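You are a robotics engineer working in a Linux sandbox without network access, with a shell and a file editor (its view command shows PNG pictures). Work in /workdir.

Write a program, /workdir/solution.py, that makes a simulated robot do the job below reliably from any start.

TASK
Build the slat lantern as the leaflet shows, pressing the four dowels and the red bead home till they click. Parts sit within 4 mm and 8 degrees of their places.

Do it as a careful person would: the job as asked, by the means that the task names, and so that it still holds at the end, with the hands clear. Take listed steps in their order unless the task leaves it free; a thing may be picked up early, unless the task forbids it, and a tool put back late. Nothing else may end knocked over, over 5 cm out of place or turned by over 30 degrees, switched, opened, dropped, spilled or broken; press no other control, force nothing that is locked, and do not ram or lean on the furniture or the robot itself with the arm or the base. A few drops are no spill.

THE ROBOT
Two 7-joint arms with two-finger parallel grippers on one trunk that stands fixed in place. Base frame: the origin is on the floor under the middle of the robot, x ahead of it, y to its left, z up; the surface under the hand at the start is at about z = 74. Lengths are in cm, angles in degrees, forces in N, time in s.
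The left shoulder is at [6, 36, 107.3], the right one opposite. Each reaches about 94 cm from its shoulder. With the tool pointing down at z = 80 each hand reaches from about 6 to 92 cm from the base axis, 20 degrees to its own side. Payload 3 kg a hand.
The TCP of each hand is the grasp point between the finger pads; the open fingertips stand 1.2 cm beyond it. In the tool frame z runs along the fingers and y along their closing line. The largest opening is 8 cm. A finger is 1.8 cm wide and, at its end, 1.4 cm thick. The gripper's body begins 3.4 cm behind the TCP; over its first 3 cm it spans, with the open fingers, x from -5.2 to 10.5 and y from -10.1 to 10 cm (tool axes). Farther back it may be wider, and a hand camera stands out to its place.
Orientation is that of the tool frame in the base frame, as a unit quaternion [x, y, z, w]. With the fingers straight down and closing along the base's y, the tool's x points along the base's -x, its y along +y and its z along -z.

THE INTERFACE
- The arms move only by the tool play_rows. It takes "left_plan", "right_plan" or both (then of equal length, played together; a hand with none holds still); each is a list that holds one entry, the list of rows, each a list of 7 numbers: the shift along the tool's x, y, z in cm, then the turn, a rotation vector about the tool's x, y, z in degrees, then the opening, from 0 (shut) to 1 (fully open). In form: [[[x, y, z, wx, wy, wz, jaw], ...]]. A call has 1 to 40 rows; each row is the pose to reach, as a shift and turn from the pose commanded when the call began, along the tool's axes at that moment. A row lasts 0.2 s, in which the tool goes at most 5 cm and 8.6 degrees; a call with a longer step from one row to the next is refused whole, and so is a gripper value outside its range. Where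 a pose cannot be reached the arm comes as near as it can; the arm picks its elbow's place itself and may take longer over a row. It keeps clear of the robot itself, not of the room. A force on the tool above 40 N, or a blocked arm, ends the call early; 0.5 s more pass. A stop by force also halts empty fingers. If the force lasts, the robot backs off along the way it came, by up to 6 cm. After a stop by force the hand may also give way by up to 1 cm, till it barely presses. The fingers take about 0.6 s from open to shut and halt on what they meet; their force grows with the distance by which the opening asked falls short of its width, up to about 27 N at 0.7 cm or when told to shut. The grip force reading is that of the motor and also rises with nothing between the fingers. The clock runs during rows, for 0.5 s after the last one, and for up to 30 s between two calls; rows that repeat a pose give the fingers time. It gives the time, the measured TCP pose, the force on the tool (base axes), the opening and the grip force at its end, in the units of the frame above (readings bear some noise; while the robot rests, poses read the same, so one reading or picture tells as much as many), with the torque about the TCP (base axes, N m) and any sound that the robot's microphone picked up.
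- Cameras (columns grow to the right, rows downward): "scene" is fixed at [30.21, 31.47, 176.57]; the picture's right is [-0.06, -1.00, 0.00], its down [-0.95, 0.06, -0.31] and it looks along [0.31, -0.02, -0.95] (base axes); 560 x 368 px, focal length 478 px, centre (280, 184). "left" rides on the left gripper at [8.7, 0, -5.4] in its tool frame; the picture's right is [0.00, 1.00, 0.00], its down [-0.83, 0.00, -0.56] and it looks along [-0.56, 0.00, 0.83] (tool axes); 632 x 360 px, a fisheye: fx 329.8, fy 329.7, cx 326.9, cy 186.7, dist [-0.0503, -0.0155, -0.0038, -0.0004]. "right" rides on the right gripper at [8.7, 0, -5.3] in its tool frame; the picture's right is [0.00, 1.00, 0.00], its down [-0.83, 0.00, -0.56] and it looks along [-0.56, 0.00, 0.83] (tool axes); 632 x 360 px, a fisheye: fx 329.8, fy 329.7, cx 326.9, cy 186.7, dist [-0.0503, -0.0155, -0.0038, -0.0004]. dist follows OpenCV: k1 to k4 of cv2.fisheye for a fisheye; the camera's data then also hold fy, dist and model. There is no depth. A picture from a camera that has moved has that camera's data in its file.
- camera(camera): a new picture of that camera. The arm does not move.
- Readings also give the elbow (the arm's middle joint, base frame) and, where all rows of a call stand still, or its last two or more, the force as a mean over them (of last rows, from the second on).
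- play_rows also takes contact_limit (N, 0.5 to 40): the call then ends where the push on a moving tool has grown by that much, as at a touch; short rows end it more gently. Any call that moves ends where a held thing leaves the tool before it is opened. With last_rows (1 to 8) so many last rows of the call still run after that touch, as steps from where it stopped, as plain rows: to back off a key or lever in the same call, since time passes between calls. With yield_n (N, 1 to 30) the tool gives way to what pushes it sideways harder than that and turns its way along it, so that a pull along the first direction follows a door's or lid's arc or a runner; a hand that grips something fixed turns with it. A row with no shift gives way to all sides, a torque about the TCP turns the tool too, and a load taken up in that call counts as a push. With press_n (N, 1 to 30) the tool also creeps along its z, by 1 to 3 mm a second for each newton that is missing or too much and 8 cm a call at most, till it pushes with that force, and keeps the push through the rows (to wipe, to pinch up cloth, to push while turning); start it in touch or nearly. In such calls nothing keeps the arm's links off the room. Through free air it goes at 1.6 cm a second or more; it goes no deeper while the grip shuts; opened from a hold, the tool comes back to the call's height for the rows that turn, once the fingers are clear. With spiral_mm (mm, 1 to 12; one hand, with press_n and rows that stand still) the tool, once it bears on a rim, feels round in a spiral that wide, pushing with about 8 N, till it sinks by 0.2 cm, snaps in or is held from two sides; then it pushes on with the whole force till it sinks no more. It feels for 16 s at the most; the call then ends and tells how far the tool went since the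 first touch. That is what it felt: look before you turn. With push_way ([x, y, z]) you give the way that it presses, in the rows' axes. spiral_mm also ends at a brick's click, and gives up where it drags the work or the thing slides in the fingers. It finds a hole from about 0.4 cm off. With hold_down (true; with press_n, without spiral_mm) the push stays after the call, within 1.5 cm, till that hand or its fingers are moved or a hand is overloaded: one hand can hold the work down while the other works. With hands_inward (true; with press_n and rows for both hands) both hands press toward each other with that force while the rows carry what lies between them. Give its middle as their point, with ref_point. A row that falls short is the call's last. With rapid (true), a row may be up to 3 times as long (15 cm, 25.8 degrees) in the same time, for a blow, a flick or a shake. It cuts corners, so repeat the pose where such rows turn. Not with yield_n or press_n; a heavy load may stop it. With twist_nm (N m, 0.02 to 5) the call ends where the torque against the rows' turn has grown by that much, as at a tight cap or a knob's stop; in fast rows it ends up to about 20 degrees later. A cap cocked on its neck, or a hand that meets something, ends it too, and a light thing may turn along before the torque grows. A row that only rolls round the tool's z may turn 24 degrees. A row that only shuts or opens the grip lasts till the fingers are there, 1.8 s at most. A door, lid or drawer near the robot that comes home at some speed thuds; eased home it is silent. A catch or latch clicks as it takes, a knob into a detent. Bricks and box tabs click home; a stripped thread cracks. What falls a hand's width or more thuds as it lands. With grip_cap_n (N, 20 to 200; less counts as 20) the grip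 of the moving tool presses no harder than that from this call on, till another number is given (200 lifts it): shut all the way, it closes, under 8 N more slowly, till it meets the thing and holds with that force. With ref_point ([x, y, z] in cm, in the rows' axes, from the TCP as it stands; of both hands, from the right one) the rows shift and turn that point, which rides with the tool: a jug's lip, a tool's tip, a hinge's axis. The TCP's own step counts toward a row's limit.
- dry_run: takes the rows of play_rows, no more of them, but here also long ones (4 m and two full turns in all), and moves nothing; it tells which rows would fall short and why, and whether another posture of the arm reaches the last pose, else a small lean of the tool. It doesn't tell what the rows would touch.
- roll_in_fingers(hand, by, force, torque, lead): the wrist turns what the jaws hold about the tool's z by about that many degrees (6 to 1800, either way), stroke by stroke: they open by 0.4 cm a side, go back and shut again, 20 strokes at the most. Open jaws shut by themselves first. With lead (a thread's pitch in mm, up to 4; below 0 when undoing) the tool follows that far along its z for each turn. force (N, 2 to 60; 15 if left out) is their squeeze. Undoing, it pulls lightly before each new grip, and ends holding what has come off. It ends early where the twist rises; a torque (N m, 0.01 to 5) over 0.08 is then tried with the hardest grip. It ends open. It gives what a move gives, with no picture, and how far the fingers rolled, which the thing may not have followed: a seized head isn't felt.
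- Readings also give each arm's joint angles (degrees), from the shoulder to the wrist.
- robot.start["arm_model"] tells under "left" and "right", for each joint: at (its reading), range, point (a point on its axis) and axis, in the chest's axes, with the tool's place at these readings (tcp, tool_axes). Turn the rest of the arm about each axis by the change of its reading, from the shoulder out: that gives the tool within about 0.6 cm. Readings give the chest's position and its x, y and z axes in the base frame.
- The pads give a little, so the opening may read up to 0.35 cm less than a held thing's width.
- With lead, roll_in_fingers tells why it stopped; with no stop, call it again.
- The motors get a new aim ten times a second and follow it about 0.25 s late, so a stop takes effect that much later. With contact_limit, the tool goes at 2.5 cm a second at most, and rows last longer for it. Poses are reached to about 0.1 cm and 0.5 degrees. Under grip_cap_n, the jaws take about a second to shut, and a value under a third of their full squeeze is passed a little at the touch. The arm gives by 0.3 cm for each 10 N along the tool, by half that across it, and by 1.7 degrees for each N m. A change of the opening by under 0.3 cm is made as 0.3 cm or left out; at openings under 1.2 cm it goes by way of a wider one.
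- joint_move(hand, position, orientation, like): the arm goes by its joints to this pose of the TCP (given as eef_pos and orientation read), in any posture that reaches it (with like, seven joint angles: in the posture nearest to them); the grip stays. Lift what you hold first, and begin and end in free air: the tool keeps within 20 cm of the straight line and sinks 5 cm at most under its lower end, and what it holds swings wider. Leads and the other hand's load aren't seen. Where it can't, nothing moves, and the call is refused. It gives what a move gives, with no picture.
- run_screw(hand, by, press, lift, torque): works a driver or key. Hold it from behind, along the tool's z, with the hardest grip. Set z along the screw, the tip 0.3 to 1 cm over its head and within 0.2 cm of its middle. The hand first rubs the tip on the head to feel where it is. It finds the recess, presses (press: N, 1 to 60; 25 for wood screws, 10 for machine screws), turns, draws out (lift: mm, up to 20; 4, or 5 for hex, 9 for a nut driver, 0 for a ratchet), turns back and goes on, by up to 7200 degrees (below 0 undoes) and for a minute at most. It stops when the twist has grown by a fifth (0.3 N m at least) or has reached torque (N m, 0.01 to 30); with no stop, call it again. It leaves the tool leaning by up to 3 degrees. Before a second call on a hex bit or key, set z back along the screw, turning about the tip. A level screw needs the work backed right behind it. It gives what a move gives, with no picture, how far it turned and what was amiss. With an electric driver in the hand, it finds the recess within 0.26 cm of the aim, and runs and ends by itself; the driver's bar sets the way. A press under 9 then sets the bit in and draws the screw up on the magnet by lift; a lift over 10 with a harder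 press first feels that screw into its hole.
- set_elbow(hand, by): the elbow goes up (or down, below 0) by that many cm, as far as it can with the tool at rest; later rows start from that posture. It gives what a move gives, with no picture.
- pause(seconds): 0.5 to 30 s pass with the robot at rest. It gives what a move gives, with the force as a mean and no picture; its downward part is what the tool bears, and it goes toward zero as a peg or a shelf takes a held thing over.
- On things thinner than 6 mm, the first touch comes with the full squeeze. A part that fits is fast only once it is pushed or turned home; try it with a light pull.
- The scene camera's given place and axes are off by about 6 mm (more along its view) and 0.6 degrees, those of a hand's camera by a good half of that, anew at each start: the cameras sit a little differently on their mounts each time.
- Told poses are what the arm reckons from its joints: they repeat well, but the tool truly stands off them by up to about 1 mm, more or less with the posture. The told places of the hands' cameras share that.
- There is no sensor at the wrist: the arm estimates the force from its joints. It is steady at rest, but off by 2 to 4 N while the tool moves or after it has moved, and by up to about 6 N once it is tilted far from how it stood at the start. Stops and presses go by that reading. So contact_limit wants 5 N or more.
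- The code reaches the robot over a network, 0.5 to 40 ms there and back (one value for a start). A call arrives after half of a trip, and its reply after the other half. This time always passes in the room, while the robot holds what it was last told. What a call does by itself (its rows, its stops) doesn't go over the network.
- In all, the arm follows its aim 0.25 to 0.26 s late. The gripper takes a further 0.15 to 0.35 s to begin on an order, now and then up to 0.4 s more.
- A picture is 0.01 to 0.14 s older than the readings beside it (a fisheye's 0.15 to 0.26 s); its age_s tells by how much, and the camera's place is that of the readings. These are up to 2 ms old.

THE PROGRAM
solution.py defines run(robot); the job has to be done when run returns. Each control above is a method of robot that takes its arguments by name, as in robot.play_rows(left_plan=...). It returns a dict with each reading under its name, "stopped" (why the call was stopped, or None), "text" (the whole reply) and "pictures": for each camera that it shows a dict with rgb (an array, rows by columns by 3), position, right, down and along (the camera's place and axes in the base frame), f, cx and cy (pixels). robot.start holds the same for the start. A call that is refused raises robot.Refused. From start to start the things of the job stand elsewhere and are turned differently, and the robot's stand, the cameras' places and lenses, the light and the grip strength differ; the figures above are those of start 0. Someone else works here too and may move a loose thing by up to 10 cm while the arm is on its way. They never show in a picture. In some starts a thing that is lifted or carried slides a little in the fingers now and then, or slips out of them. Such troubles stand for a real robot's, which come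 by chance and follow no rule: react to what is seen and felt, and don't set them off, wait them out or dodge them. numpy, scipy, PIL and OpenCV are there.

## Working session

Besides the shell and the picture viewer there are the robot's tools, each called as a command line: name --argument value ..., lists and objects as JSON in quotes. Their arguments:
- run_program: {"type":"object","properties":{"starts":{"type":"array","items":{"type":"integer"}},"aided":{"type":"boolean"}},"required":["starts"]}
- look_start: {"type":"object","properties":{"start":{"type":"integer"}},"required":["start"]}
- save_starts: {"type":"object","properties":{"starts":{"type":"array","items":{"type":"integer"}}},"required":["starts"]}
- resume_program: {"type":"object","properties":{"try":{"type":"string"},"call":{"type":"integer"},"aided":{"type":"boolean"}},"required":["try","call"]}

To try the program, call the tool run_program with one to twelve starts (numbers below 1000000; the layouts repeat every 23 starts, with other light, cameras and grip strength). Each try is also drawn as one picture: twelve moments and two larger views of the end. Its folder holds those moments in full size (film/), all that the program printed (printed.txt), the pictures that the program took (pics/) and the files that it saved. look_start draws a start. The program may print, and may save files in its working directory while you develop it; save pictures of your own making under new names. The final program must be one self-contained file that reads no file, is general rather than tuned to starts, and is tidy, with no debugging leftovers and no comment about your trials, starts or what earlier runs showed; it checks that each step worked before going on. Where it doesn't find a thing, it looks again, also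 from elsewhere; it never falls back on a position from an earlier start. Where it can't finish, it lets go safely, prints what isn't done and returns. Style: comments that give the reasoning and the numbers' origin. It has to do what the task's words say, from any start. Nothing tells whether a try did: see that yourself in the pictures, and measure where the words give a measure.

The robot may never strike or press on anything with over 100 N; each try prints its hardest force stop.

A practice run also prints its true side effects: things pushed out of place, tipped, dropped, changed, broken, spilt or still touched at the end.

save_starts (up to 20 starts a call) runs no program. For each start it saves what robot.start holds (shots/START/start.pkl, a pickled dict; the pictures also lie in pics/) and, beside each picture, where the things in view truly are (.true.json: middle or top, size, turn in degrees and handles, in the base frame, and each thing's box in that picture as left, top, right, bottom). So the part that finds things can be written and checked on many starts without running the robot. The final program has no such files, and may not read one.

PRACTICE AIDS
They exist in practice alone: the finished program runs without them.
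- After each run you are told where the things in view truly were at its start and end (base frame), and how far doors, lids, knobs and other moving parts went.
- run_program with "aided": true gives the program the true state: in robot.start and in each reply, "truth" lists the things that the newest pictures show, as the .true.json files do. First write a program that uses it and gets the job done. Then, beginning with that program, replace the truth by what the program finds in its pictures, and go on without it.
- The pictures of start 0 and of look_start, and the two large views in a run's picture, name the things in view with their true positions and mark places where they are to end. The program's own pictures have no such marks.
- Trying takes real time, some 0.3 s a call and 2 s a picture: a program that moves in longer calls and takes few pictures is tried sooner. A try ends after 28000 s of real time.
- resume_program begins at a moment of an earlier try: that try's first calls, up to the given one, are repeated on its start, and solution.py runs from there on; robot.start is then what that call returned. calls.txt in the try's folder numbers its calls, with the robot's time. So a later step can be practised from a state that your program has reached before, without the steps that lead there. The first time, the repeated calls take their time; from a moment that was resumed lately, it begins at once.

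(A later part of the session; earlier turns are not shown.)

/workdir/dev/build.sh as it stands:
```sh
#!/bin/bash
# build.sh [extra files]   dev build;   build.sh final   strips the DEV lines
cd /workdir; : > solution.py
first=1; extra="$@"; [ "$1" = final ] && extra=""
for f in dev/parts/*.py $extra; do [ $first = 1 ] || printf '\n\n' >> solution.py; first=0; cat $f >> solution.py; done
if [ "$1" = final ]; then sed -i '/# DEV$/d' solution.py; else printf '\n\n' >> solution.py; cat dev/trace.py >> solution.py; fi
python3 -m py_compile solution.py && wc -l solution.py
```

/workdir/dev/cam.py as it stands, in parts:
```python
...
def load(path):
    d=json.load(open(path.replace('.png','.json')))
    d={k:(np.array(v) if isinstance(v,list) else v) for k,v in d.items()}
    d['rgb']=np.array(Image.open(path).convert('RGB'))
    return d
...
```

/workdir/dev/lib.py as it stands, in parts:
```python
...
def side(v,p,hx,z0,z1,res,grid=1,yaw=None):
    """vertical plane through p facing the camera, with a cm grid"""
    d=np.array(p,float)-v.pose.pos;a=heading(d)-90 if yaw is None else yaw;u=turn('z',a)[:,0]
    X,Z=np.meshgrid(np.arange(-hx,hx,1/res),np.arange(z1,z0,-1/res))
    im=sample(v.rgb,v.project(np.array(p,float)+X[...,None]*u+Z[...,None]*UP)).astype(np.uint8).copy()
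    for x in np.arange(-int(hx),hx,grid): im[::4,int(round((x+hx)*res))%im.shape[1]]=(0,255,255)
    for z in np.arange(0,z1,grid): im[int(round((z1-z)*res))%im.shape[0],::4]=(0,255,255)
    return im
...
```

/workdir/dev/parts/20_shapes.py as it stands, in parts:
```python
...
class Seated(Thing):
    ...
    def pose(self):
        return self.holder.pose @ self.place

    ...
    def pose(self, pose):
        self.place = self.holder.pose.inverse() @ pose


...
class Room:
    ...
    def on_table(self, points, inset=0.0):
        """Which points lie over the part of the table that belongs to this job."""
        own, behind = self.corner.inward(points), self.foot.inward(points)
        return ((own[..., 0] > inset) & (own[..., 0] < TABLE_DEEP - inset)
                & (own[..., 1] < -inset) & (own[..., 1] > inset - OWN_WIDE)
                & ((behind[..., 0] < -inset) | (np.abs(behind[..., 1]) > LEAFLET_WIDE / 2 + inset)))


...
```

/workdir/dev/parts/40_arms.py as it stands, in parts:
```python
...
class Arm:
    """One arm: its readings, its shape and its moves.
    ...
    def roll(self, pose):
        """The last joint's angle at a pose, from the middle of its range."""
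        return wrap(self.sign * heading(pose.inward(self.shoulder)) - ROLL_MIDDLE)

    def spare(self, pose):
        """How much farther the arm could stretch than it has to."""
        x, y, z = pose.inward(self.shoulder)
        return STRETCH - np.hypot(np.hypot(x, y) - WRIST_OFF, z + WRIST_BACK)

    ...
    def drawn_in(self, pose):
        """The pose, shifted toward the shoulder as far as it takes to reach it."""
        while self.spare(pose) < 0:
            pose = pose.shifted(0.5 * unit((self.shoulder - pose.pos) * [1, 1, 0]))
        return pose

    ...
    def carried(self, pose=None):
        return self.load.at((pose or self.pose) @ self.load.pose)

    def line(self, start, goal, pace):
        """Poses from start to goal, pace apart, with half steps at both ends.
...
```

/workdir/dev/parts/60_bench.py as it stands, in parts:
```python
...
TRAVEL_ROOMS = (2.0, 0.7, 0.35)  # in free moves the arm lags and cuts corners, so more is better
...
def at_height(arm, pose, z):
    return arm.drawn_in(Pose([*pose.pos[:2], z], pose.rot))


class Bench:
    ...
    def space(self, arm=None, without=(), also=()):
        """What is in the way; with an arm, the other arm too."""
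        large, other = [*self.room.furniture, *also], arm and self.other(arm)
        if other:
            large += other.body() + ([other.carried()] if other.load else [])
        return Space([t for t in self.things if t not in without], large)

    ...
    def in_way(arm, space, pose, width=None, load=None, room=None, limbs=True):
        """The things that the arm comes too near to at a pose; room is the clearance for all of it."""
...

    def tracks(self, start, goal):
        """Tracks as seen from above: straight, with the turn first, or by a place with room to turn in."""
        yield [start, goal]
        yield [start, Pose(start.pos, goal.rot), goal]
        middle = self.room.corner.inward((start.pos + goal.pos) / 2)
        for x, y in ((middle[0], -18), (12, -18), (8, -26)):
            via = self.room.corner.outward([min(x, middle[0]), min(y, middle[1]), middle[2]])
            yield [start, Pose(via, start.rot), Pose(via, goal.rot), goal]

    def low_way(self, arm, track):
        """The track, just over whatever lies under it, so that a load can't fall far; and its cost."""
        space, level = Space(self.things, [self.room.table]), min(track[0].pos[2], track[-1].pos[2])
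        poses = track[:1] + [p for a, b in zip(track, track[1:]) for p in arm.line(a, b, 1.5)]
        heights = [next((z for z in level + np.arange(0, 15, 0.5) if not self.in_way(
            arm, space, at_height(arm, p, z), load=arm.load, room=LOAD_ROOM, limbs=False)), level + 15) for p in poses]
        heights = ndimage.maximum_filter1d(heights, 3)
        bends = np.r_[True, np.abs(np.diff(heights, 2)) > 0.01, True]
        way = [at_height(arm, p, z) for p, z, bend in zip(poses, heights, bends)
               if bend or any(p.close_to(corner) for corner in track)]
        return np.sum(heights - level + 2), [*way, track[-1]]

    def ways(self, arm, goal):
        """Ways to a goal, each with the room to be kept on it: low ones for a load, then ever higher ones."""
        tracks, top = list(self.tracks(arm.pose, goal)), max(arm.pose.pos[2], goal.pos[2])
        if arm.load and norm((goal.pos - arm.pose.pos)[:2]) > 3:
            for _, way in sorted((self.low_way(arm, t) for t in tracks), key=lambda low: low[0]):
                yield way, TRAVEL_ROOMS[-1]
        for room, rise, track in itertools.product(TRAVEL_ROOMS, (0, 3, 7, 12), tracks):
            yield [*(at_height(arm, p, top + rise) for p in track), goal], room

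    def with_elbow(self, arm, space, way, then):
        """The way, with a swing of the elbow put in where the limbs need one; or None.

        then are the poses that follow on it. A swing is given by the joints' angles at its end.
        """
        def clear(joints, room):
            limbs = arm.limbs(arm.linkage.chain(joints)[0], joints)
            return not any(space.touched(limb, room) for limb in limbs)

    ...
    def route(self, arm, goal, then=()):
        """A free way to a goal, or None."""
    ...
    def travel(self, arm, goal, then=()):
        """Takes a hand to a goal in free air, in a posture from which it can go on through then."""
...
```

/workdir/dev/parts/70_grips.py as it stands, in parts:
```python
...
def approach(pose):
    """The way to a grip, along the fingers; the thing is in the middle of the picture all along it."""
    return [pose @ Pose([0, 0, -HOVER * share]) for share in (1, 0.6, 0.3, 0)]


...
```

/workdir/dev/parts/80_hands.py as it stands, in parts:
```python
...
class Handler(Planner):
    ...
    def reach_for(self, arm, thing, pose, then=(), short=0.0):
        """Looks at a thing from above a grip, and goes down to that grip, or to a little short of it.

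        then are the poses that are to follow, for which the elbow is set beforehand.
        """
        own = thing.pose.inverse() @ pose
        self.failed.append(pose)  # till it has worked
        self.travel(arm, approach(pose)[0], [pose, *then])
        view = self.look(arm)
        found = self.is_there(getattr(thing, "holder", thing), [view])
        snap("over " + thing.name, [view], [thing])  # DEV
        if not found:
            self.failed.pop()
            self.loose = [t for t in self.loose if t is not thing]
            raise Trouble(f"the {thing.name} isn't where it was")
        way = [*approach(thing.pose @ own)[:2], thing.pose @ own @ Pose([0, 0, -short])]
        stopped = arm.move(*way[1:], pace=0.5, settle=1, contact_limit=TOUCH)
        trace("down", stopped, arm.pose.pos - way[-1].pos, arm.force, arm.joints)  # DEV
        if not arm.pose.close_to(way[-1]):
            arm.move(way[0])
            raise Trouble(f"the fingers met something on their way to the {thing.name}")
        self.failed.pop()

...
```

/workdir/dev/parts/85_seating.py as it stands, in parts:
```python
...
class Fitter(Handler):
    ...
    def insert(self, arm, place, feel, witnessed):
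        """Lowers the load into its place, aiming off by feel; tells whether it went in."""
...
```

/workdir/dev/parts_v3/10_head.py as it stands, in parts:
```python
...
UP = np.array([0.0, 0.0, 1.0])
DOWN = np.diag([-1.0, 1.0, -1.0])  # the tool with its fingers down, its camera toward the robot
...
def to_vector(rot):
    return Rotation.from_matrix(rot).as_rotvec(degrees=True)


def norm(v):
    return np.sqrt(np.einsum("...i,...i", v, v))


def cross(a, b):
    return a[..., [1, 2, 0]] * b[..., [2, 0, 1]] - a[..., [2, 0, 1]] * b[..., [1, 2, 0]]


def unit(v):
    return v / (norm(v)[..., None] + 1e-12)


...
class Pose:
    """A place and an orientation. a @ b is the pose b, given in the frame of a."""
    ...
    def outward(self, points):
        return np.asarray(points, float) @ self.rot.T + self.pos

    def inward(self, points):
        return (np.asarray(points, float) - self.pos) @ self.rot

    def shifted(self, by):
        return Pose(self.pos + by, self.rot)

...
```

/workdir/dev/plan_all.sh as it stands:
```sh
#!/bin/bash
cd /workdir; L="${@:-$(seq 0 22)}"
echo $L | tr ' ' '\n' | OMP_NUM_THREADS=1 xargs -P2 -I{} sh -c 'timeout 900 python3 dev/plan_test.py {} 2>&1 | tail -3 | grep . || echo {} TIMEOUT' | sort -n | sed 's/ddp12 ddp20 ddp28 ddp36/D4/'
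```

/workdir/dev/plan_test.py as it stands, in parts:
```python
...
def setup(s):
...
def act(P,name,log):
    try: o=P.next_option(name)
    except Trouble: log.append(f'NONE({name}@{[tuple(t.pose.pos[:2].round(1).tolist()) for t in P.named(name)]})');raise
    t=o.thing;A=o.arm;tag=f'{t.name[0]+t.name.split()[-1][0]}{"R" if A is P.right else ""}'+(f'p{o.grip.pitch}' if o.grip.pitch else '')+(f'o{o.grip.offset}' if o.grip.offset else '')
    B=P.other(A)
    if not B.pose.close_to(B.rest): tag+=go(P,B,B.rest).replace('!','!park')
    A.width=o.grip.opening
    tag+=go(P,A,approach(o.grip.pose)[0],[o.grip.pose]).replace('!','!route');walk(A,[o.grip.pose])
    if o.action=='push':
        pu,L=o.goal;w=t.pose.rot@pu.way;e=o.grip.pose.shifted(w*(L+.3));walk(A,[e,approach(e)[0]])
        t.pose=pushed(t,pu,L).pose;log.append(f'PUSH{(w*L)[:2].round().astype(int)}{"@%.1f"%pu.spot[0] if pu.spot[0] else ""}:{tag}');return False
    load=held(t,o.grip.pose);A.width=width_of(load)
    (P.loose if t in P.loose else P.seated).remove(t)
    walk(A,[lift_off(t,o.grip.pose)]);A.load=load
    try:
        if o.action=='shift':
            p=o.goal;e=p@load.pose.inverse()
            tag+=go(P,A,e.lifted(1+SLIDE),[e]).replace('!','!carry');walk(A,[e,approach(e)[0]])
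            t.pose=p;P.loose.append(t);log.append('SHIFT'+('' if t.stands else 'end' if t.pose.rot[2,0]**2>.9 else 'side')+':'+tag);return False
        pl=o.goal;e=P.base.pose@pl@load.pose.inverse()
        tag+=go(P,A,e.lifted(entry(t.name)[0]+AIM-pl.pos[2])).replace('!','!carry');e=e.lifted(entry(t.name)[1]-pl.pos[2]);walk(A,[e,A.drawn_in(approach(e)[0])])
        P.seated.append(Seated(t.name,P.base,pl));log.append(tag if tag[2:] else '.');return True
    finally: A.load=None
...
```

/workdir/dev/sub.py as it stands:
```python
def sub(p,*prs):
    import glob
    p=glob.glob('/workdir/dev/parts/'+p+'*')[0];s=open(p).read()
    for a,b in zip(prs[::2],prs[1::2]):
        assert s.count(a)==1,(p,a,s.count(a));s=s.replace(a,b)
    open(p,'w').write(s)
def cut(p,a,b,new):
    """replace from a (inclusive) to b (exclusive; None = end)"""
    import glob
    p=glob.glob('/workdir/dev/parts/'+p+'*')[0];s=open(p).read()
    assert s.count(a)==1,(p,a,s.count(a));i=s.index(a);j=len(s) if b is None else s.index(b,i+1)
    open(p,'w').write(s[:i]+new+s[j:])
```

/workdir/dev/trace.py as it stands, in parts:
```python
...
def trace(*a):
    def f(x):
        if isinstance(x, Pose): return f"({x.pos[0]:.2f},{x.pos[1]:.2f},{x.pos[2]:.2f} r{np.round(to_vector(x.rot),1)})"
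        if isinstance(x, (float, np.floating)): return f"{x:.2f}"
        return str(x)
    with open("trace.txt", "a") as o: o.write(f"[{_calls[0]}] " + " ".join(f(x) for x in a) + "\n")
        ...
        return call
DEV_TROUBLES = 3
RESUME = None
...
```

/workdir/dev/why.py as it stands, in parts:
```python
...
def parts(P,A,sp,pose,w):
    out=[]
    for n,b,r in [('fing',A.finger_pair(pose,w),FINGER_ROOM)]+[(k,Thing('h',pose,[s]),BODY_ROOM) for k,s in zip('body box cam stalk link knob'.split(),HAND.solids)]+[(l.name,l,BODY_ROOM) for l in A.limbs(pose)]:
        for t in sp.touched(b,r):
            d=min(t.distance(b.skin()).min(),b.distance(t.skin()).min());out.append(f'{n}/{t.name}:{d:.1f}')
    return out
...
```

```bash
cd /workdir && (time dev/plan_all.sh) > /tmp/plan_all.txt 2>&1 & sleep 570; cat /tmp/plan_all.txt
```

```text
0 37s tw39 j6>2 NONE(tea light@[(88.0, -1.6)]) SHIFT:os^6 SHIFT:os . ddp12 ddp12^7 ddp4 . . SHIFT:gsp20~^12 PUSH[ 0 -6]:rsp24o180~ rs~ os~ . . PUSH[ 1 -4]:ysp16o180~ . . . bs~ . . .
1 45s tw33 j6>2 . SHIFT:os SHIFT:bso-3^6 . ddp36 ddp28^7 ddp20 ddp12 . PUSH[ 0 -1]:gso180~ SHIFT:gs~ PUSH[ 0 -6]:rsp24o180 rs~ . . . PUSH[ 0 -3]:ysp8o180 ys~ . . . . . .
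2 32s tw34 j6>6 tlp4 SHIFT:oso1 SHIFT:bso2~^6 . ddp36 ddp28^7 ddp20 ddp12~ . rs~ . oso-1 . PUSH[ 0 -4]:ysp16o180~ ys~ gsp4^3 gsp-20o-1 . . . .
3 30s tw34 j6>3 . SHIFT:bso-3^6 ss~ ddp36 ddp28^7 ddp20 ddp12 rs~ . . . PUSH[ 0 -4]:ysp16o180 ys~ PUSH[ 1 -3]@-4.5:yso150 ysp12o-2~ . . . . . .
4 38s tw41 j6>-0 tlp-4 SHIFT:os^6 SHIFT:bso1^6 . ddp36 ddp28^7 ddp20 ddp12 . SHIFT:gso-3^5 PUSH[ 0 -4]:rsp16o180~ rs~ . . . PUSH[ 0 -4]:ysp16o180 ys~ . . . . SHIFT:rrRp-44~ rr!park .
5 59s tw35 j6>-1 tlp20^4 . ddp36 ddp28^9 ddp20 ddp12 rs~ SHIFT:gs^11 PUSH[ 0 -6]:rsp16o180 rs~ . SHIFT:gs^11 PUSH[-6  0]@5.6:ysp16o180 oso2 . PUSH[ 0 -3]:yso180 ys~ . . . bsp-44o-1 . .
6 35s tw32 j6>1 SHIFT:tlRp4^4 tl~ SHIFT:bso1 SHIFT:ssRp36^10 ss!park ddp36 ddp28^7 ddp20 ddp12 rs~ SHIFT:gs^5 PUSH[ 0 -3]:rso180 . . osp12o-2 . PUSH[ 0 -5]:ysp16o180 ys~ . . . . . .
7 32s tw33 j6>0 . SHIFT:bsp-4o-2^7 . ddp36 ddp28^7 ddp20 ddp12 rsp20o2 SHIFT:gs PUSH[ 0 -4]:rsp8o180~ . . osp-4 . . . . . . . .
8 35s tw30 j6>-1 . SHIFT:bs^6 . ddp36 ddp28^9 ddp20 ddp12 . SHIFT:gs PUSH[ 0 -3]:rsp8o180 . . . . PUSH[ 0 -5]:ysp24o180 ys~ . . . bsp-4 . .
9 36s tw33 j6>5 . SHIFT:os^6 SHIFT:bsp-12o-4~^4 . ddp36 ddp28^7 ddp20 ddp12 rs~ PUSH[ 0 -4]:rsp16o180 rs~ . . . ys~ . SHIFT:gsp4o4.7~!carry . . . . .
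10 29s tw31 j6>-11 tlp12 . ddp36 ddp28^7 ddp20 ddp12 . . . oso2 . PUSH[ 0 -5]:ysp24o180~ ys~ . SHIFT:gsp-12~^7 . . bsp28o-2~ . .
11 41s tw26 j6>0 . SHIFT:os^6 SHIFT:bso-2^6 . ddp36 ddp28^7 ddp20 ddp12 . SHIFT:gs^5 PUSH[ 1 -3]:rsp8o180~ rsp4~~ . . . PUSH[ 0 -5]:ysp24o180~ ys~ . . . . . .
12 32s tw35 j6>5 . SHIFT:bsp4o-2^6 ss~ ddp36 ddp28^7 ddp20 ddp12 rs~ SHIFT:gs PUSH[-2 -4]:rsp24o195 rso-2~ . . . PUSH[ 1 -4]:ysp16o180~ ys~ . . . . rrp4 .
13 34s tw34 j6>-3 . SHIFT:bs^4 SHIFT:os . ddp36^7 ddp28^9 ddp20 ddp12 . PUSH[ 0 -4]:rsp16o180 . . . . PUSH[-1 -4]:ysp24o180~ ys~ . SHIFT:gs~~^12 . . . . .
14 22s tw30 j6>1 . SHIFT:bsp-4^6 . ddp36 ddp28^7 ddp20 ddp12 . . . . . PUSH[-1 -4]:ysp16o180~ ys~ . PUSH[1 0]@-4.5:gsp8o75 gs~ . . . .
15 28s tw28 j6>3 . . ddp36 ddp28^7 ddp20 ddp12 . SHIFT:gs PUSH[ 0 -4]:rsp16o180~ rs~ . . . PUSH[ 0 -4]:ysp16o180 ys~ . . . . . .
16 30s tw34 j6>0 . SHIFT:bs^6 SHIFT:os SHIFT:os . ddp36 ddp28^7 ddp20 ddp12 . PUSH[ 0 -3]:rsp8o180~ rs~ . . . PUSH[-1 -3]:ysp16o180 ys~ . gsp28o1~ bs~ . . .
17 28s tw30 j6>1 . . ddp36 ddp28^7 ddp20 ddp12 . SHIFT:gs PUSH[-1 -3]:rsp16o180~ rso-1~ . oso1 . PUSH[-1 -4]:ysp16o180 ys~ . . . bso2 rrp4 .
18 53s tw26 j6>1 . SHIFT:bs^6 . ddp36 ddp28^7 ddp20 ddp12 . SHIFT:ys^5 SHIFT:os^5 SHIFT:gs PUSH[-3 -7]:rsp32o180~ rs~ . . . PUSH[ 0 -5]:ysp24o180 ys~ . . . . . .
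19 39s tw30 j6>1 SHIFT:tlRp4^8 . SHIFT:os^6 SHIFT:bso2^6 . ddp36 ddp28^7 ddp20 ddp12 . SHIFT:gs PUSH[ 0 -3]:rso180~ rs~ . . . PUSH[-1 -4]:ysp24o180 ys~ . . . bsp-12 . .
20 37s tw29 j6>11 . SHIFT:bs^6 SHIFT:osp-4 . ddp28 ddp20^7 ddp12 ddp4 . SHIFT:gs PUSH[ 0 -3]:rso180 . . . . PUSH[-1 -4]:ysp24o180 ys~ . . . . . .
21 40s tw36 j6>-0 . SHIFT:bs^6 . ddp36 ddp28^7 ddp20 ddp12 . SHIFT:rsp-36o-4.7!route^11 . . . . PUSH[-1 -4]:ysp16o180~ ys~ . gsp28o-2~ bs~ . SHIFT:rrRp-36^7 rr~ .
22 31s tw33 j6>20 tlp12^4 SHIFT:bs . ddp12 ddp12^7 ddp4 . . . . SHIFT:osp20o4.7!carry os~ . SHIFT:gs PUSH[-2 -4]:ysp32o180~ ysp-4o-1~ . . . bs~ . .

real	7m8.447s
user	13m46.858s
sys	0m0.912s
```

```bash
cd /workdir && cat > /tmp/w1.py <<'E'
import sys; sys.path.insert(0,'/workdir/dev')
import plan_test as T
from why import *
s=int(sys.argv[1]);P=setup(s);log=[]
go0=T.go
def go1(P,arm,goal,then=()):
    if P.route(arm,goal,then) is None:
        sp=P.space(arm)
        print('FAIL',log[-2:],arm.side,'from',arm.pose.pos,to_vector(arm.pose.rot@DOWN),'to',goal.pos,to_vector(goal.rot@DOWN),'joints',arm.joints.round(),'spare',arm.spare(arm.pose),arm.spare(goal),'roll',arm.roll(arm.pose),arm.roll(goal))
        for nm,p in(('start',arm.pose),('goal',goal)):
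            print(nm,[t.name for t in P.in_way(arm,sp,p,load=arm.load,room=.1,limbs=False)],[t.name for t in P.in_way(arm,sp,p,load=arm.load,room=.35,limbs=False)],parts(P,arm,sp,p,arm.width))
        n=[0];we=P.with_elbow
        def w2(*a): n[0]+=1;return we(*a)
        P.with_elbow=w2;P.route(arm,goal,then);P.with_elbow=we;print('elbow tries',n)
        if not n[0]:
          for k,(whole,room) in enumerate(P.ways(arm,goal)):
            if room>.4: continue
            for p in [p for a,b in zip([arm.pose]+whole,whole) for p in arm.line(a,b,1.4)]:
                f=P.in_way(arm,sp,p,load=arm.load,room=.1,limbs=False)-{P.room.table}
                if f or arm.spare(p)<-.5: print(' ',k,p.pos,[t.name for t in f],arm.spare(p).round(1),[t.name for t in P.in_way(arm,sp,p,room=.1,limbs=False)]);break
            if k%5==4 and k>50: break
        sys.exit()
    return go0(P,arm,goal,then)
T.go=go1
whole(P,log)
E
for s in 9 22; do python3 /tmp/w1.py $s > /tmp/o$s.txt 2>&1 & done; wait; for s in 21 4; do python3 /tmp/w1.py $s > /tmp/o$s.txt 2>&1 & done; wait;  python3 /tmp/w1.py 6 > /tmp/o6.txt 2>&1; for s in 9 22 21 4 6; do echo == $s; head -14 /tmp/o$s.txt | cut -c1-330; done
```

```text
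== 9
FAIL ['ys~', '.'] left from [84.672 43.684 76.56 ] [ -0.419  -3.985 -11.995] to [56.219  5.25  77.66 ] [ 0. -4.  0.] joints [ -1.  69.  -8.  55.  10.  53. -22.] spare 1.2874942321155487 21.20956614642413 roll 26.89745122260959 77.62909281623661
start ['table'] ['table'] []
goal [] [] []
elbow tries [0]
  0 [79.942 40.007 77.56 ] ['stand', 'stand'] 6.4 []
  1 [80.33  39.658 77.56 ] ['leaflet', 'stand', 'stand'] 6.0 []
  2 [81.984 40.053 77.56 ] ['stand', 'stand'] 4.4 []
  3 [80.393 37.904 77.56 ] ['leaflet', 'stand', 'stand'] 6.1 []
  4 [81.984 40.053 77.56 ] ['stand', 'stand'] 4.4 []
  45 [81.827 39.84  77.66 ] ['stand', 'stand'] 4.6 []
  46 [80.201 37.644 77.66 ] ['leaflet', 'stand', 'stand'] 6.3 []
  47 [81.906 39.947 77.66 ] ['stand', 'stand'] 4.5 []
  48 [80.232 39.566 77.66 ] ['leaflet', 'stand', 'stand'] 6.1 []
  49 [79.835 39.924 77.66 ] ['stand', 'stand'] 6.5 []
== 22
FAIL ['.', '.'] left from [85.882 52.342 77.102] [  2.75  -20.739 -16.753] to [57.581 31.75  78.198] [  0.   -22.04   0.  ] joints [ -4.  66. -10.  66.  26.  30. -44.] spare 3.4540330503096186 32.79237949614949 roll 13.504563476346163 51.57177552454402
start ['table'] ['table'] []
goal [] [] []
elbow tries [0]
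  0 [83.229 50.411 78.602] ['stand', 'stand'] 6.7 []
  1 [80.06  48.106 79.602] ['leaflet', 'stand'] 10.6 []
  2 [83.229 50.411 78.602] ['stand', 'stand'] 6.7 []
  3 [83.104 50.564 78.602] ['stand', 'stand'] 6.8 []
  4 [82.657 50.828 79.102] ['stand', 'stand'] 7.3 []
  45 [83.052 50.283 78.198] ['stand', 'stand'] 6.8 []
  46 [79.656 47.812 78.198] ['leaflet', 'stand', 'stand'] 10.8 []
  47 [83.161 50.362 78.198] ['stand', 'stand'] 6.7 []
  48 [82.836 50.912 78.198] ['stand', 'stand'] 6.9 []
  49 [82.935 50.456 78.198] ['stand', 'stand'] 6.9 []
== 21
FAIL ['ddp12', '.'] left from [77.29 16.1  91.  ] [  0.   0. -86.] to [80.646 45.218 81.571] [ 26.038  28.994 -49.975] joints [ 17.  44.  -1.  76.   1.  59. -71.] spare 5.636816726556461 -0.31595263908297966 roll -25.403240338157048 -5.772119107915927
start [] [] []
goal [] [] []
elbow tries [0]
== 4
FAIL ['.', 'SHIFT:rrRp-44~'] right from [54.743 20.678 81.064] [  62.917    7.077 -155.724] to [ 52. -42. 103.] [0. 0. 0.] joints [  91.   63.  -44.   99.    9.    2. -127.] spare 12.906915860282162 29.98851271575147 roll -74.38171592210841 37.56859202882748
start [] [] []
goal [] [] []
elbow tries [0]
  40 [54.743 20.678 99.573] ['fingers', 'hand'] 14.7 ['fingers', 'hand']
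  41 [54.743 20.678 99.573] ['fingers', 'hand'] 14.7 ['fingers', 'hand']
  42 [54.743 20.678 99.573] ['fingers', 'hand'] 14.7 ['fingers', 'hand']
  43 [54.743 20.678 99.573] ['fingers', 'hand'] 14.7 ['fingers', 'hand']
  44 [54.743 20.678 99.573] ['fingers', 'hand'] 14.7 ['fingers', 'hand']
  45 [54.743 20.678 99.766] ['fingers', 'hand'] 14.7 ['fingers', 'hand']
  46 [54.743 20.678 99.766] ['fingers', 'hand'] 14.7 ['fingers', 'hand']
  47 [54.743 20.678 99.766] ['fingers', 'hand'] 14.7 ['fingers', 'hand']
  48 [54.743 20.678 99.766] ['fingers', 'hand'] 14.7 ['fingers', 'hand']
  49 [54.743 20.678 99.766] ['fingers', 'hand'] 14.7 ['fingers', 'hand']
== 6
FAIL ['SHIFT:bso1', 'SHIFT:ssRp36^10'] right from [58.061 21.861 84.958] [ 14.127 -34.106  43.479] to [ 52. -42. 103.] [0. 0. 0.] joints [ 48.  48.  -2.  95. -11.   1.  14.] spare 11.459291595044796 29.98851271575147 roll 49.71256037176872 37.56859202882748
start [] [] []
goal [] [] []
elbow tries [0]
  40 [58.061 21.861 95.367] ['hand'] 12.4 ['hand']
  41 [58.061 21.861 95.367] ['hand'] 12.4 ['hand']
  42 [58.061 21.861 95.367] ['hand'] 12.4 ['hand']
  43 [58.061 21.861 95.367] ['hand'] 12.4 ['hand']
  44 [58.061 21.861 95.367] ['hand'] 12.4 ['hand']
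  45 [58.061 21.861 96.137] ['hand'] 12.4 ['hand']
  46 [58.061 21.861 96.137] ['hand'] 12.4 ['hand']
  47 [58.061 21.861 96.137] ['hand'] 12.4 ['hand']
  48 [58.061 21.861 96.137] ['hand'] 12.4 ['hand']
  49 [58.061 21.861 96.137] ['hand'] 12.4 ['hand']
```

```bash
cd /workdir && cat > /tmp/e4.py <<'E'
import sys; sys.path.insert(0,'/workdir/dev')
from sub import *
cut('60','    def tracks(','    def low_way','''    def tracks(self, start, goal):
        """Tracks as seen from above: straight, with the turn first, by a place with room to turn in,
        backing out from beside the leaflet first, and bowed to either side. All keep over the table."""
        yield [start, goal]
        yield [start, Pose(start.pos, goal.rot), goal]
        corner = self.room.corner
        middle, aside = corner.inward((start.pos + goal.pos) / 2), unit(cross(UP, goal.pos - start.pos))
        for x, y in ((middle[0], -18), (12, -18), (8, -26)):
            via = corner.outward([min(x, middle[0]), min(y, middle[1]), middle[2]])
            yield [start, Pose(via, start.rot), Pose(via, goal.rot), goal]
        if corner.inward(start.pos)[0] > 24:
            yield [start, start.shifted([-14, 0, 0]), goal]
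        for via in (corner.outward(middle + bow * aside) for bow in (-9, 9, -16, 16)):
            if self.room.on_table(via, 6):
                yield [start, Pose(via, goal.rot), goal]

''')
cut('60','    def ways(','    def with_elbow','''    def ways(self, arm, goal):
        """Ways to a goal, each with the room to be kept on it: low ones for a load, then ever higher
        ones, and last those that pass under the other hand."""
        tracks, (bottom, top) = list(self.tracks(arm.pose, goal)), sorted((arm.pose.pos[2], goal.pos[2]))
        if arm.load and norm((goal.pos - arm.pose.pos)[:2]) > 3:
            for _, way in sorted((self.low_way(arm, t) for t in tracks), key=lambda low: low[0]):
                yield way, TRAVEL_ROOMS[-1]
        levels = [top + rise for rise in (0, 3, 7, 12)] + [z for z in (bottom + 8, bottom + 3) if z < top]
        for room, level, track in itertools.product(TRAVEL_ROOMS, levels, tracks):
            yield [*(at_height(arm, p, level) for p in track), goal], room

''')
sub('80','self.travel(arm, approach(pose)[0], [pose, *then])','self.travel(arm, arm.drawn_in(approach(pose)[0]), [pose, *then])')
E
python3 /tmp/e4.py; sed -i 's/go(P,A,approach(o.grip.pose)\[0\]/go(P,A,A.drawn_in(approach(o.grip.pose)[0])/' dev/plan_test.py; dev/plan_all.sh 9 22 21 4 6 5
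```

```text
4 46s tw41 j6>-1 tlp-4 SHIFT:os^6 SHIFT:bso1^6 . ddp36 ddp28^7 ddp20 ddp12 . SHIFT:gso-3^5 PUSH[ 0 -4]:rsp16o180 rs~ . . . PUSH[ 0 -4]:ysp16o180 ys~ . . . . SHIFT:rrRp-44~ rr~ .
5 67s tw37 j6>1 tlp20^4 . ddp36 ddp28~^7 ddp20 ddp12 . SHIFT:gs~^11 PUSH[ 0 -6]:rsp16o180 rs~ . SHIFT:gs^11 PUSH[-6  0]@5.6:ysp16o180 oso2 . PUSH[ 0 -3]:yso180 ys~ . . . bsp-44o-1 . .
6 43s tw32 j6>-0 SHIFT:tlRp4^4 tl~ SHIFT:bso1 SHIFT:ssRp36^10 . ddp36 ddp28^7 ddp20 ddp12 . SHIFT:gs PUSH[ 0 -3]:rso180 . . osp12o-2 . PUSH[ 0 -5]:ysp16o180 ys~ . . . . . .
9 41s tw33 j6>3 . SHIFT:os^6 SHIFT:bsp-12o-4~^4 . ddp36 ddp28^7 ddp20 ddp12 . PUSH[ 0 -4]:rsp16o180~ rs~ . . . ys~ . SHIFT:gsp4o4.7~^11 . . . . .
21 49s tw36 j6>-0 . SHIFT:bs^6 . ddp36 ddp28^7 ddp20 ddp12 . SHIFT:rsp-36o-4.7~^11 . . . . PUSH[-1 -4]:ysp16o180~ ys~ . gsp28o-2~ bs~ . SHIFT:rrRp-36^7 rr~ .
22 38s tw31 j6>-16 tlp12 SHIFT:bs . ddp12 ddp12^7 ddp4 . . . . SHIFT:osp20o4.7 os~ . SHIFT:gs PUSH[-2 -4]:ysp32o180~ ysp-4o-1~ . . . bs~ . .
```

```bash
cd /workdir && cat > dev/x_drop.py <<'E'
_play = Arm.play
_rng = [None]
_drops = Counter()
DROP = {"dowel": 0.3, "slat": 0.45, "roof": 0.5, "bead": 0.5, "light": 0.3}
def _dropping(self, poses, **options):
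    if _rng[0] is None: _rng[0] = np.random.default_rng(int(self.robot.start["pictures"]["scene"]["rgb"].sum()) % 100000)
    r = _rng[0]
    if self.load is not None and self.source is not _drops.get("last") and len(poses) > 6 and not options and self.source.name != "shade":
        _drops["last"] = self.source
        fresh = isinstance(self.source, Seated) or self.source.stands
        if fresh and _drops[self.load.name] < 2 and r.random() < DROP[self.load.kind]:
            _drops[self.load.name] += 1
            k = int(r.integers(2, len(poses) - 1))
            _play(self, poses[:k])
            trace("INJECT drop", self.load.name, self.carried().middle)
            self.jaw = min(1, (self.width + 1.2) / 8); _play(self, [self.pose] * 4); self.jaw = 0; _play(self, [self.pose] * 4)
            return "injected"
    return _play(self, poses, **options)
Arm.play = _dropping
MOST_TROUBLES = 22
E
sed -i 's/^DEV_TROUBLES = 3/DEV_TROUBLES = 30/' dev/trace.py; dev/build.sh dev/x_drop.py
```

```text
2463 solution.py
```

run_program --starts '[49,50,54,57,58,63]'

```text
start 49: the program ran to its end; ended at 1130 s after 534 calls; force stops 0; side effects: none; picture: runs/023_start49/film.png
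truly, at the start (base frame, cm): lantern base middle [74.1, 16.5, 75.5], turned -96.0 degrees; battery tea light middle [59.4, 0.9, 75.7], turned 90.0 degrees; cut bottle shade middle [58.6, 9.7, 77.3], turned -83.0 degrees; red slat middle [59.5, 41.9, 74.7], turned 9.0 degrees; red slat middle [59.9, 18.7, 74.7], turned 179.0 degrees; orange slat middle [59.5, 28.9, 74.7], turned 0.0 degrees; orange slat middle [74.7, 32.5, 74.7], turned 16.0 degrees; yellow slat middle [59.9, 47.8, 74.7], turned -6.0 degrees; yellow slat middle [77.9, 48.2, 74.7], turned 25.0 degrees; green slat middle [59.4, 37.3, 74.7], turned -4.0 degrees; green slat middle [75.6, 39.8, 74.7], turned 20.0 degrees; blue slat middle [60.9, 33.0, 74.7], turned 0.0 degrees; blue slat middle [75.6, 27.0, 74.7], turned -8.0 degrees; lantern roof middle [66.8, -9.7, 75.8], turned -13.0 degrees; dowel middle [79.5, -0.5, 79.5], turned 180.0 degrees; dowel middle [79.5, -4.5, 79.5], turned 180.0 degrees
truly, at the end (base frame, cm): lantern base middle [74.1, 16.5, 75.5], turned -96.0 degrees; battery tea light middle [70.7, 12.9, 78.2], turned 102.0 degrees; cut bottle shade middle [58.6, 9.7, 77.3], turned -83.0 degrees; red slat middle [59.5, 41.9, 74.7], turned 9.0 degrees; red slat middle [59.9, 18.7, 74.7], turned 179.0 degrees; orange slat middle [59.5, 28.9, 74.7], turned 0.0 degrees; orange slat middle [74.7, 32.5, 74.7], turned 16.0 degrees; yellow slat middle [59.9, 47.8, 74.7], turned -6.0 degrees; yellow slat middle [77.9, 48.2, 74.7], turned 25.0 degrees; green slat middle [59.4, 37.3, 74.7], turned -4.0 degrees; green slat middle [75.6, 39.8, 74.7], turned 20.0 degrees; blue slat middle [60.9, 33.0, 74.7], turned 0.0 degrees; blue slat middle [75.6, 27.0, 74.7], turned -8.0 degrees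; lantern roof middle [66.8, -9.7, 75.8], turned -13.0 degrees; dowel middle [79.5, -0.5, 79.5], turned 180.0 degrees; dowel middle [79.5, -4.5, 79.5], turned 180.0 degrees
the left hand was stopped on its way (injected)
no tea light is to be found
no tea light is to be found
no tea light is to be found
no tea light is to be found
no tea light is to be found
no tea light is to be found
no tea light is to be found
no tea light is to be found
no tea light is to be found
no tea light is to be found
no tea light is to be found
no tea light is to be found
no tea light is to be found
no tea light is to be found
no tea light is to be found
no tea light is to be found
no tea light is to be found
no tea light is to be found
no tea light is to be found
no tea light is to be found
no tea light is to be found
no tea light is to be found
Not done: tea light, shade, dowel, red slat, orange slat, yellow slat, green slat, blue slat, roof, bead

start 50: the program ran to its end; ended at 1497 s after 681 calls; force stops 0; side effects: none; picture: runs/023_start50/film.png
truly, at the start (base frame, cm): lantern base middle [74.0, 16.9, 75.5], turned 175.0 degrees; battery tea light middle [73.1, 3.7, 75.7], turned -118.0 degrees; cut bottle shade middle [60.5, 9.9, 77.3], turned -110.0 degrees; red slat middle [61.2, 43.0, 74.7], turned -3.0 degrees; red slat middle [82.1, 47.8, 74.7], turned 3.0 degrees; orange slat middle [58.3, 19.0, 74.7], turned -19.0 degrees; orange slat middle [75.8, 31.4, 74.7], turned -3.0 degrees; yellow slat middle [60.7, 48.1, 74.7], turned 0.0 degrees; yellow slat middle [75.7, 36.2, 74.7], turned 6.0 degrees; green slat middle [67.2, 34.2, 74.7], turned 88.0 degrees; green slat middle [84.8, 43.0, 74.7], turned 7.0 degrees; blue slat middle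 [58.9, 29.2, 74.7], turned 13.0 degrees; blue slat middle [76.0, 27.5, 74.7], turned 0.0 degrees; lantern roof middle [91.9, -18.0, 75.8], turned 74.0 degrees; dowel middle [79.5, -0.5, 79.5], turned -180.0 degrees; dowel middle [79.5, -4.5, 79.5], turned -180.0 degrees
truly, at the end (base frame, cm): lantern base middle [73.9, 16.9, 75.5], turned 175.0 degrees; battery tea light middle [73.9, 16.8, 78.1], turned -111.0 degrees; cut bottle shade middle [74.0, 16.9, 79.7], turned -105.0 degrees; red slat middle [61.2, 43.0, 74.7], turned -3.0 degrees; red slat middle [82.1, 47.8, 74.7], turned 3.0 degrees; orange slat middle [58.3, 19.0, 74.7], turned -19.0 degrees; orange slat middle [62.3, -3.7, 74.7], turned 0.0 degrees; yellow slat middle [60.7, 48.1, 74.7], turned 0.0 degrees; yellow slat middle [75.7, 36.2, 74.7], turned 6.0 degrees; green slat middle [67.2, 34.2, 74.7], turned 88.0 degrees; green slat middle [84.8, 43.0, 74.7], turned 7.0 degrees; blue slat middle [58.9, 29.2, 74.7], turned 13.0 degrees; blue slat middle [65.5, 0.7, 74.7], turned 0.0 degrees; lantern roof middle [91.9, -18.0, 75.8], turned 74.0 degrees; dowel middle [69.3, 12.9, 80.1], turned -177.0 degrees; dowel middle [78.5, 20.7, 80.1], turned -140.0 degrees
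the left hand was stopped on its way (injected)
the left hand was stopped on its way (injected)
no dowel is to be found
no dowel is to be found
no dowel is to be found
no dowel is to be found
no dowel is to be found
no dowel is to be found
no dowel is to be found
no dowel is to be found
no dowel is to be found
no dowel is to be found
no dowel is to be found
no dowel is to be found
no dowel is to be found
no dowel is to be found
no dowel is to be found
no dowel is to be found
no dowel is to be found
no dowel is to be found
no dowel is to be found
no dowel is to be found
no dowel is to be found
Not done: dowel, red slat, orange slat, yellow slat, green slat, blue slat, roof, bead

start 54: the program crashed; ended at 615 s after 268 calls; force stops 0; side effects: ln dowel1 is still touched; picture: runs/023_start54/film.png
truly, at the start (base frame, cm): lantern base middle [73.2, 14.2, 75.5], turned -95.0 degrees; battery tea light middle [69.7, -5.2, 75.7], turned -117.0 degrees; cut bottle shade middle [60.0, 13.3, 77.3], turned 110.0 degrees; red slat middle [61.9, 43.0, 74.7], turned -7.0 degrees; red slat middle [81.3, 47.0, 74.7], turned 2.0 degrees; orange slat middle [63.1, 25.4, 74.7], turned 18.0 degrees; orange slat middle [75.0, 31.5, 74.7], turned -6.0 degrees; yellow slat middle [65.7, 48.5, 74.7], turned 5.0 degrees; yellow slat middle [74.9, 37.0, 74.7], turned 3.0 degrees; green slat middle [60.6, 38.1, 74.7], turned -2.0 degrees; green slat middle [75.2, 41.9, 74.7], turned -3.0 degrees; blue slat middle [60.7, 31.0, 74.7], turned 4.0 degrees; blue slat middle [75.9, 27.0, 74.7], turned 4.0 degrees; lantern roof middle [59.5, -11.6, 75.8], turned -93.0 degrees; dowel middle [79.5, -0.5, 79.5], turned -180.0 degrees; dowel middle [79.5, -4.5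, 79.5], turned -180.0 degrees
truly, at the end (base frame, cm): lantern base middle [73.2, 14.2, 75.5], turned -95.0 degrees; battery tea light middle [73.2, 14.2, 78.1], turned -105.0 degrees; cut bottle shade middle [73.3, 14.3, 79.7], turned 112.0 degrees; red slat middle [61.9, 43.0, 74.7], turned -7.0 degrees; red slat middle [81.3, 47.0, 74.7], turned 2.0 degrees; orange slat middle [63.1, 25.4, 74.7], turned 18.0 degrees; orange slat middle [75.0, 31.5, 74.7], turned -6.0 degrees; yellow slat middle [65.7, 48.5, 74.7], turned 5.0 degrees; yellow slat middle [74.9, 37.0, 74.7], turned 3.0 degrees; green slat middle [60.6, 38.1, 74.7], turned -2.0 degrees; green slat middle [75.2, 41.9, 74.7], turned -3.0 degrees; blue slat middle [60.7, 31.0, 74.7], turned 4.0 degrees; blue slat middle [62.5, -2.2, 74.7], turned 0.0 degrees; lantern roof middle [59.5, -11.6, 75.8], turned -93.0 degrees; dowel middle [79.5, -0.5, 79.5], turned -180.0 degrees; dowel middle [68.7, -11.3, 78.4], turned 1.0 degrees
the left hand was stopped on its way (injected)
the left hand was stopped on its way (injected)
there is no free way for the left hand
the left hand was stopped on its way (injected)
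there is no free way for the left hand
there is no free way for the left hand
the dowel isn't seen as it should sit in the fingers
Traceback (most recent call last):
  File "solution.py", line 2390, in run
    builder.build()
    ~~~~~~~~~~~~~^^
  File "solution.py", line 2359, in build
    self.recover()
    ~~~~~~~~~~~~^^
  File "solution.py", line 2341, in recover
    self.free_hands()
    ~~~~~~~~~~~~~~~^^
  File "solution.py", line 2332, in free_hands
    self.set_aside(arm)
    ~~~~~~~~~~~~~~^^^^^
  File "solution.py", line 2322, in set_aside
    spot = self.free_spot(arm, arm.load, itertools.chain([source.pose] * source.stands, *spots))
                                                         ~~~~~~~~~~~~~~^~~~~~~~~~~~~~~
TypeError: can't multiply sequence by non-int of type 'numpy.bool'

start 57: the program crashed; ended at 864 s after 406 calls; force stops 0; side effects: ln slat2 is still touched; picture: runs/023_start57/film.png
truly, at the start (base frame, cm): lantern base middle [74.1, 17.6, 75.5], turned -85.0 degrees; battery tea light middle [64.9, -2.1, 75.7], turned -92.0 degrees; cut bottle shade middle [60.4, 10.9, 77.3], turned 56.0 degrees; red slat middle [62.4, 44.0, 74.7], turned -1.0 degrees; red slat middle [81.4, 46.8, 74.7], turned 9.0 degrees; orange slat middle [59.3, 23.5, 74.7], turned -67.0 degrees; orange slat middle [74.7, 32.9, 74.7], turned -2.0 degrees; yellow slat middle [61.6, 48.9, 74.7], turned -1.0 degrees; yellow slat middle [76.0, 37.5, 74.7], turned 0.0 degrees; green slat middle [60.4, 38.5, 74.7], turned -12.0 degrees; green slat middle [76.4, 41.5, 74.7], turned 5.0 degrees; blue slat middle [61.0, 32.7, 74.7], turned -1.0 degrees; blue slat middle [74.8, 28.6, 74.7], turned -8.0 degrees; lantern roof middle [62.6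, -13.5, 75.8], turned 16.0 degrees; dowel middle [79.5, -0.5, 79.5], turned 180.0 degrees; dowel middle [79.5, -4.5, 79.5], turned 180.0 degrees
truly, at the end (base frame, cm): lantern base middle [74.0, 17.7, 75.5], turned -85.0 degrees; cut bottle shade middle [74.1, 17.8, 79.7], turned 71.0 degrees; red slat middle [78.4, 18.0, 77.2], turned -85.0 degrees; red slat middle [69.7, 17.3, 77.2], turned -85.0 degrees; orange slat middle [62.0, 23.1, 75.9], turned -63.0 degrees; orange slat middle [74.4, 13.5, 78.7], turned 5.0 degrees; yellow slat middle [76.0, 37.5, 74.7], turned 0.0 degrees; green slat middle [60.4, 38.5, 74.7], turned -12.0 degrees; green slat middle [59.6, 12.8, 74.7], turned 0.0 degrees; blue slat middle [61.0, 32.7, 74.7], turned -1.0 degrees; blue slat middle [54.6, 2.6, 74.7], turned -96.0 degrees; lantern roof middle [62.6, -13.5, 75.8], turned 16.0 degrees; dowel middle [69.3, 21.6, 80.1], turned -165.0 degrees; dowel middle [70.1, 13.0, 80.1], turned -159.0 degrees; dowel middle [77.9, 22.4, 80.1], turned -145.0 degrees; dowel middle [78.7, 13.8, 80.1], turned 173.0 degrees
the left hand was stopped on its way (injected)
the left hand was stopped on its way (injected)
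there is no free way for the left hand
the left hand was stopped on its way (injected)
the left hand was stopped on its way (injected)
there is no free way for the left hand
Traceback (most recent call last):
  File "solution.py", line 2390, in run
    builder.build()
    ~~~~~~~~~~~~~^^
  File "solution.py", line 2359, in build
    self.recover()
    ~~~~~~~~~~~~^^
  File "solution.py", line 2341, in recover
    self.free_hands()
    ~~~~~~~~~~~~~~~^^
  File "solution.py", line 2332, in free_hands
    self.set_aside(arm)
    ~~~~~~~~~~~~~~^^^^^
  File "solution.py", line 2322, in set_aside
    spot = self.free_spot(arm, arm.load, itertools.chain([source.pose] * source.stands, *spots))
                                                         ~~~~~~~~~~~~~~^~~~~~~~~~~~~~~
TypeError: can't multiply sequence by non-int of type 'numpy.bool'

start 58: the program ran to its end; ended at 1440 s after 671 calls; force stops 0; side effects: none; picture: runs/023_start58/film.png
truly, at the start (base frame, cm): lantern base middle [73.9, 16.5, 75.5], turned -86.0 degrees; battery tea light middle [74.8, 4.9, 75.7], turned 31.0 degrees; cut bottle shade middle [57.8, 4.5, 77.3], turned 133.0 degrees; red slat middle [63.2, 41.7, 74.7], turned 1.0 degrees; red slat middle [80.1, 49.0, 74.7], turned 160.0 degrees; orange slat middle [58.1, 15.0, 74.7], turned -136.0 degrees; orange slat middle [75.2, 32.8, 74.7], turned -8.0 degrees; yellow slat middle [67.0, 47.7, 74.7], turned 14.0 degrees; yellow slat middle [76.0, 37.5, 74.7], turned 0.0 degrees; green slat middle [61.5, 37.1, 74.7], turned 5.0 degrees; green slat middle [78.2, 42.7, 74.7], turned -2.0 degrees; blue slat middle [60.5, 29.1, 74.7], turned 23.0 degrees; blue slat middle [74.8, 26.7, 74.7], turned -9.0 degrees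; lantern roof middle [67.3, -11.9, 75.8], turned -88.0 degrees; dowel middle [79.5, -0.5, 79.5], turned 180.0 degrees; dowel middle [79.5, -4.5, 79.5], turned 180.0 degrees
truly, at the end (base frame, cm): lantern base middle [73.8, 16.5, 75.5], turned -86.0 degrees; battery tea light middle [73.7, 16.5, 78.1], turned 44.0 degrees; cut bottle shade middle [73.7, 16.6, 79.7], turned 153.0 degrees; red slat middle [63.2, 41.7, 74.7], turned 1.0 degrees; red slat middle [80.1, 49.0, 74.7], turned 160.0 degrees; orange slat middle [58.1, 15.0, 74.7], turned -136.0 degrees; orange slat middle [75.2, 32.8, 74.7], turned -8.0 degrees; yellow slat middle [67.0, 47.7, 74.7], turned 14.0 degrees; yellow slat middle [76.0, 37.5, 74.7], turned 0.0 degrees; green slat middle [61.5, 37.1, 74.7], turned 5.0 degrees; green slat middle [78.2, 42.7, 74.7], turned -2.0 degrees; blue slat middle [60.5, 29.1, 74.7], turned 23.0 degrees; blue slat middle [63.9, -1.8, 74.7], turned 0.0 degrees; lantern roof middle [67.3, -11.9, 75.8], turned -88.0 degrees; dowel middle [78.3, 12.5, 80.1], turned -166.0 degrees; dowel middle [77.7, 21.1, 80.1], turned -163.0 degrees
the left hand was stopped on its way (injected)
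the left hand was stopped on its way (injected)
the fingers met something on their way to the dowel
there is no way to get at the dowel
there is no way to get at the dowel
there is no way to get at the dowel
there is no way to get at the dowel
there is no way to get at the dowel
there is no way to get at the dowel
there is no way to get at the dowel
there is no way to get at the dowel
there is no way to get at the dowel
there is no way to get at the dowel
there is no way to get at the dowel
there is no way to get at the dowel
there is no way to get at the dowel
there is no way to get at the dowel
there is no way to get at the dowel
there is no way to get at the dowel
there is no way to get at the dowel
there is no way to get at the dowel
there is no way to get at the dowel
there is no way to get at the dowel
Not done: dowel, red slat, orange slat, yellow slat, green slat, blue slat, roof, bead

start 63: the program crashed; ended at 1208 s after 554 calls; force stops 1, the hardest at 50 N; side effects: ln shade is still touched; ln slat6 is still touched; ln slat7 is still touched; picture: runs/023_start63/film.png
truly, at the start (base frame, cm): lantern base middle [74.2, 15.5, 75.5], turned -86.0 degrees; battery tea light middle [73.7, -0.1, 75.7], turned 68.0 degrees; cut bottle shade middle [59.3, 2.2, 77.3], turned -153.0 degrees; red slat middle [60.3, 41.9, 74.7], turned -169.0 degrees; red slat middle [75.1, 47.7, 74.7], turned 164.0 degrees; orange slat middle [64.1, 28.7, 74.7], turned -4.0 degrees; orange slat middle [60.4, 17.8, 74.7], turned -138.0 degrees; yellow slat middle [61.9, 47.8, 74.7], turned -8.0 degrees; yellow slat middle [74.4, 37.2, 74.7], turned 0.0 degrees; green slat middle [60.3, 37.3, 74.7], turned 2.0 degrees; green slat middle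 [73.9, 41.8, 74.7], turned 4.0 degrees; blue slat middle [61.9, 32.8, 74.7], turned 4.0 degrees; blue slat middle [76.7, 28.6, 74.7], turned 136.0 degrees; lantern roof middle [68.3, -11.4, 75.8], turned -93.0 degrees; dowel middle [79.5, -0.5, 79.5], turned -180.0 degrees; dowel middle [79.5, -4.5, 79.5], turned -180.0 degrees
truly, at the end (base frame, cm): lantern base middle [65.0, 8.5, 75.5], turned -91.0 degrees; battery tea light middle [65.0, 8.5, 78.1], turned 103.0 degrees; cut bottle shade middle [64.9, 8.7, 79.7], turned -137.0 degrees; red slat middle [69.2, 8.4, 77.2], turned 89.0 degrees; red slat middle [60.7, 8.5, 77.1], turned 90.0 degrees; orange slat middle [65.0, 12.7, 78.6], turned 0.0 degrees; orange slat middle [71.5, 29.9, 75.7], turned 167.0 degrees; yellow slat middle [60.7, 8.4, 79.6], turned -91.0 degrees; yellow slat middle [69.3, 8.3, 79.6], turned -91.0 degrees; green slat middle [64.8, 3.9, 80.9], turned -1.0 degrees; green slat middle [64.7, 3.8, 82.5], turned 179.0 degrees; blue slat middle [61.8, 32.9, 74.7], turned 5.0 degrees; blue slat middle [76.7, 28.7, 74.7], turned 136.0 degrees; lantern roof middle [68.3, -11.4, 75.8], turned -93.0 degrees; dowel middle [60.8, 12.6, 80.1], turned -179.0 degrees; dowel middle [60.6, 4.0, 80.1], turned -166.0 degrees
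the left hand was stopped on its way (injected)
there is no free way for the left hand
the left hand was stopped on its way (injected)
the left hand was stopped on its way (injected)
the left hand was stopped on its way (injected)
the left hand was stopped on its way (injected)
the green slat isn't seen in its place
the left hand was stopped on its way (stopped in row 26 (left hand): the force on the tool passed its limit at 50 N (the readings are from after the stop); the commanded pose is now the measured one)
Traceback (most recent call last):
  File "solution.py", line 2390, in run
    builder.build()
    ~~~~~~~~~~~~~^^
  File "solution.py", line 2359, in build
    self.recover()
    ~~~~~~~~~~~~^^
  File "solution.py", line 2341, in recover
    self.free_hands()
    ~~~~~~~~~~~~~~~^^
  File "solution.py", line 2332, in free_hands
    self.set_aside(arm)
    ~~~~~~~~~~~~~~^^^^^
  File "solution.py", line 2322, in set_aside
    spot = self.free_spot(arm, arm.load, itertools.chain([source.pose] * source.stands, *spots))
                                                         ~~~~~~~~~~~~~~^~~~~~~~~~~~~~~
TypeError: can't multiply sequence by non-int of type 'numpy.bool'
```

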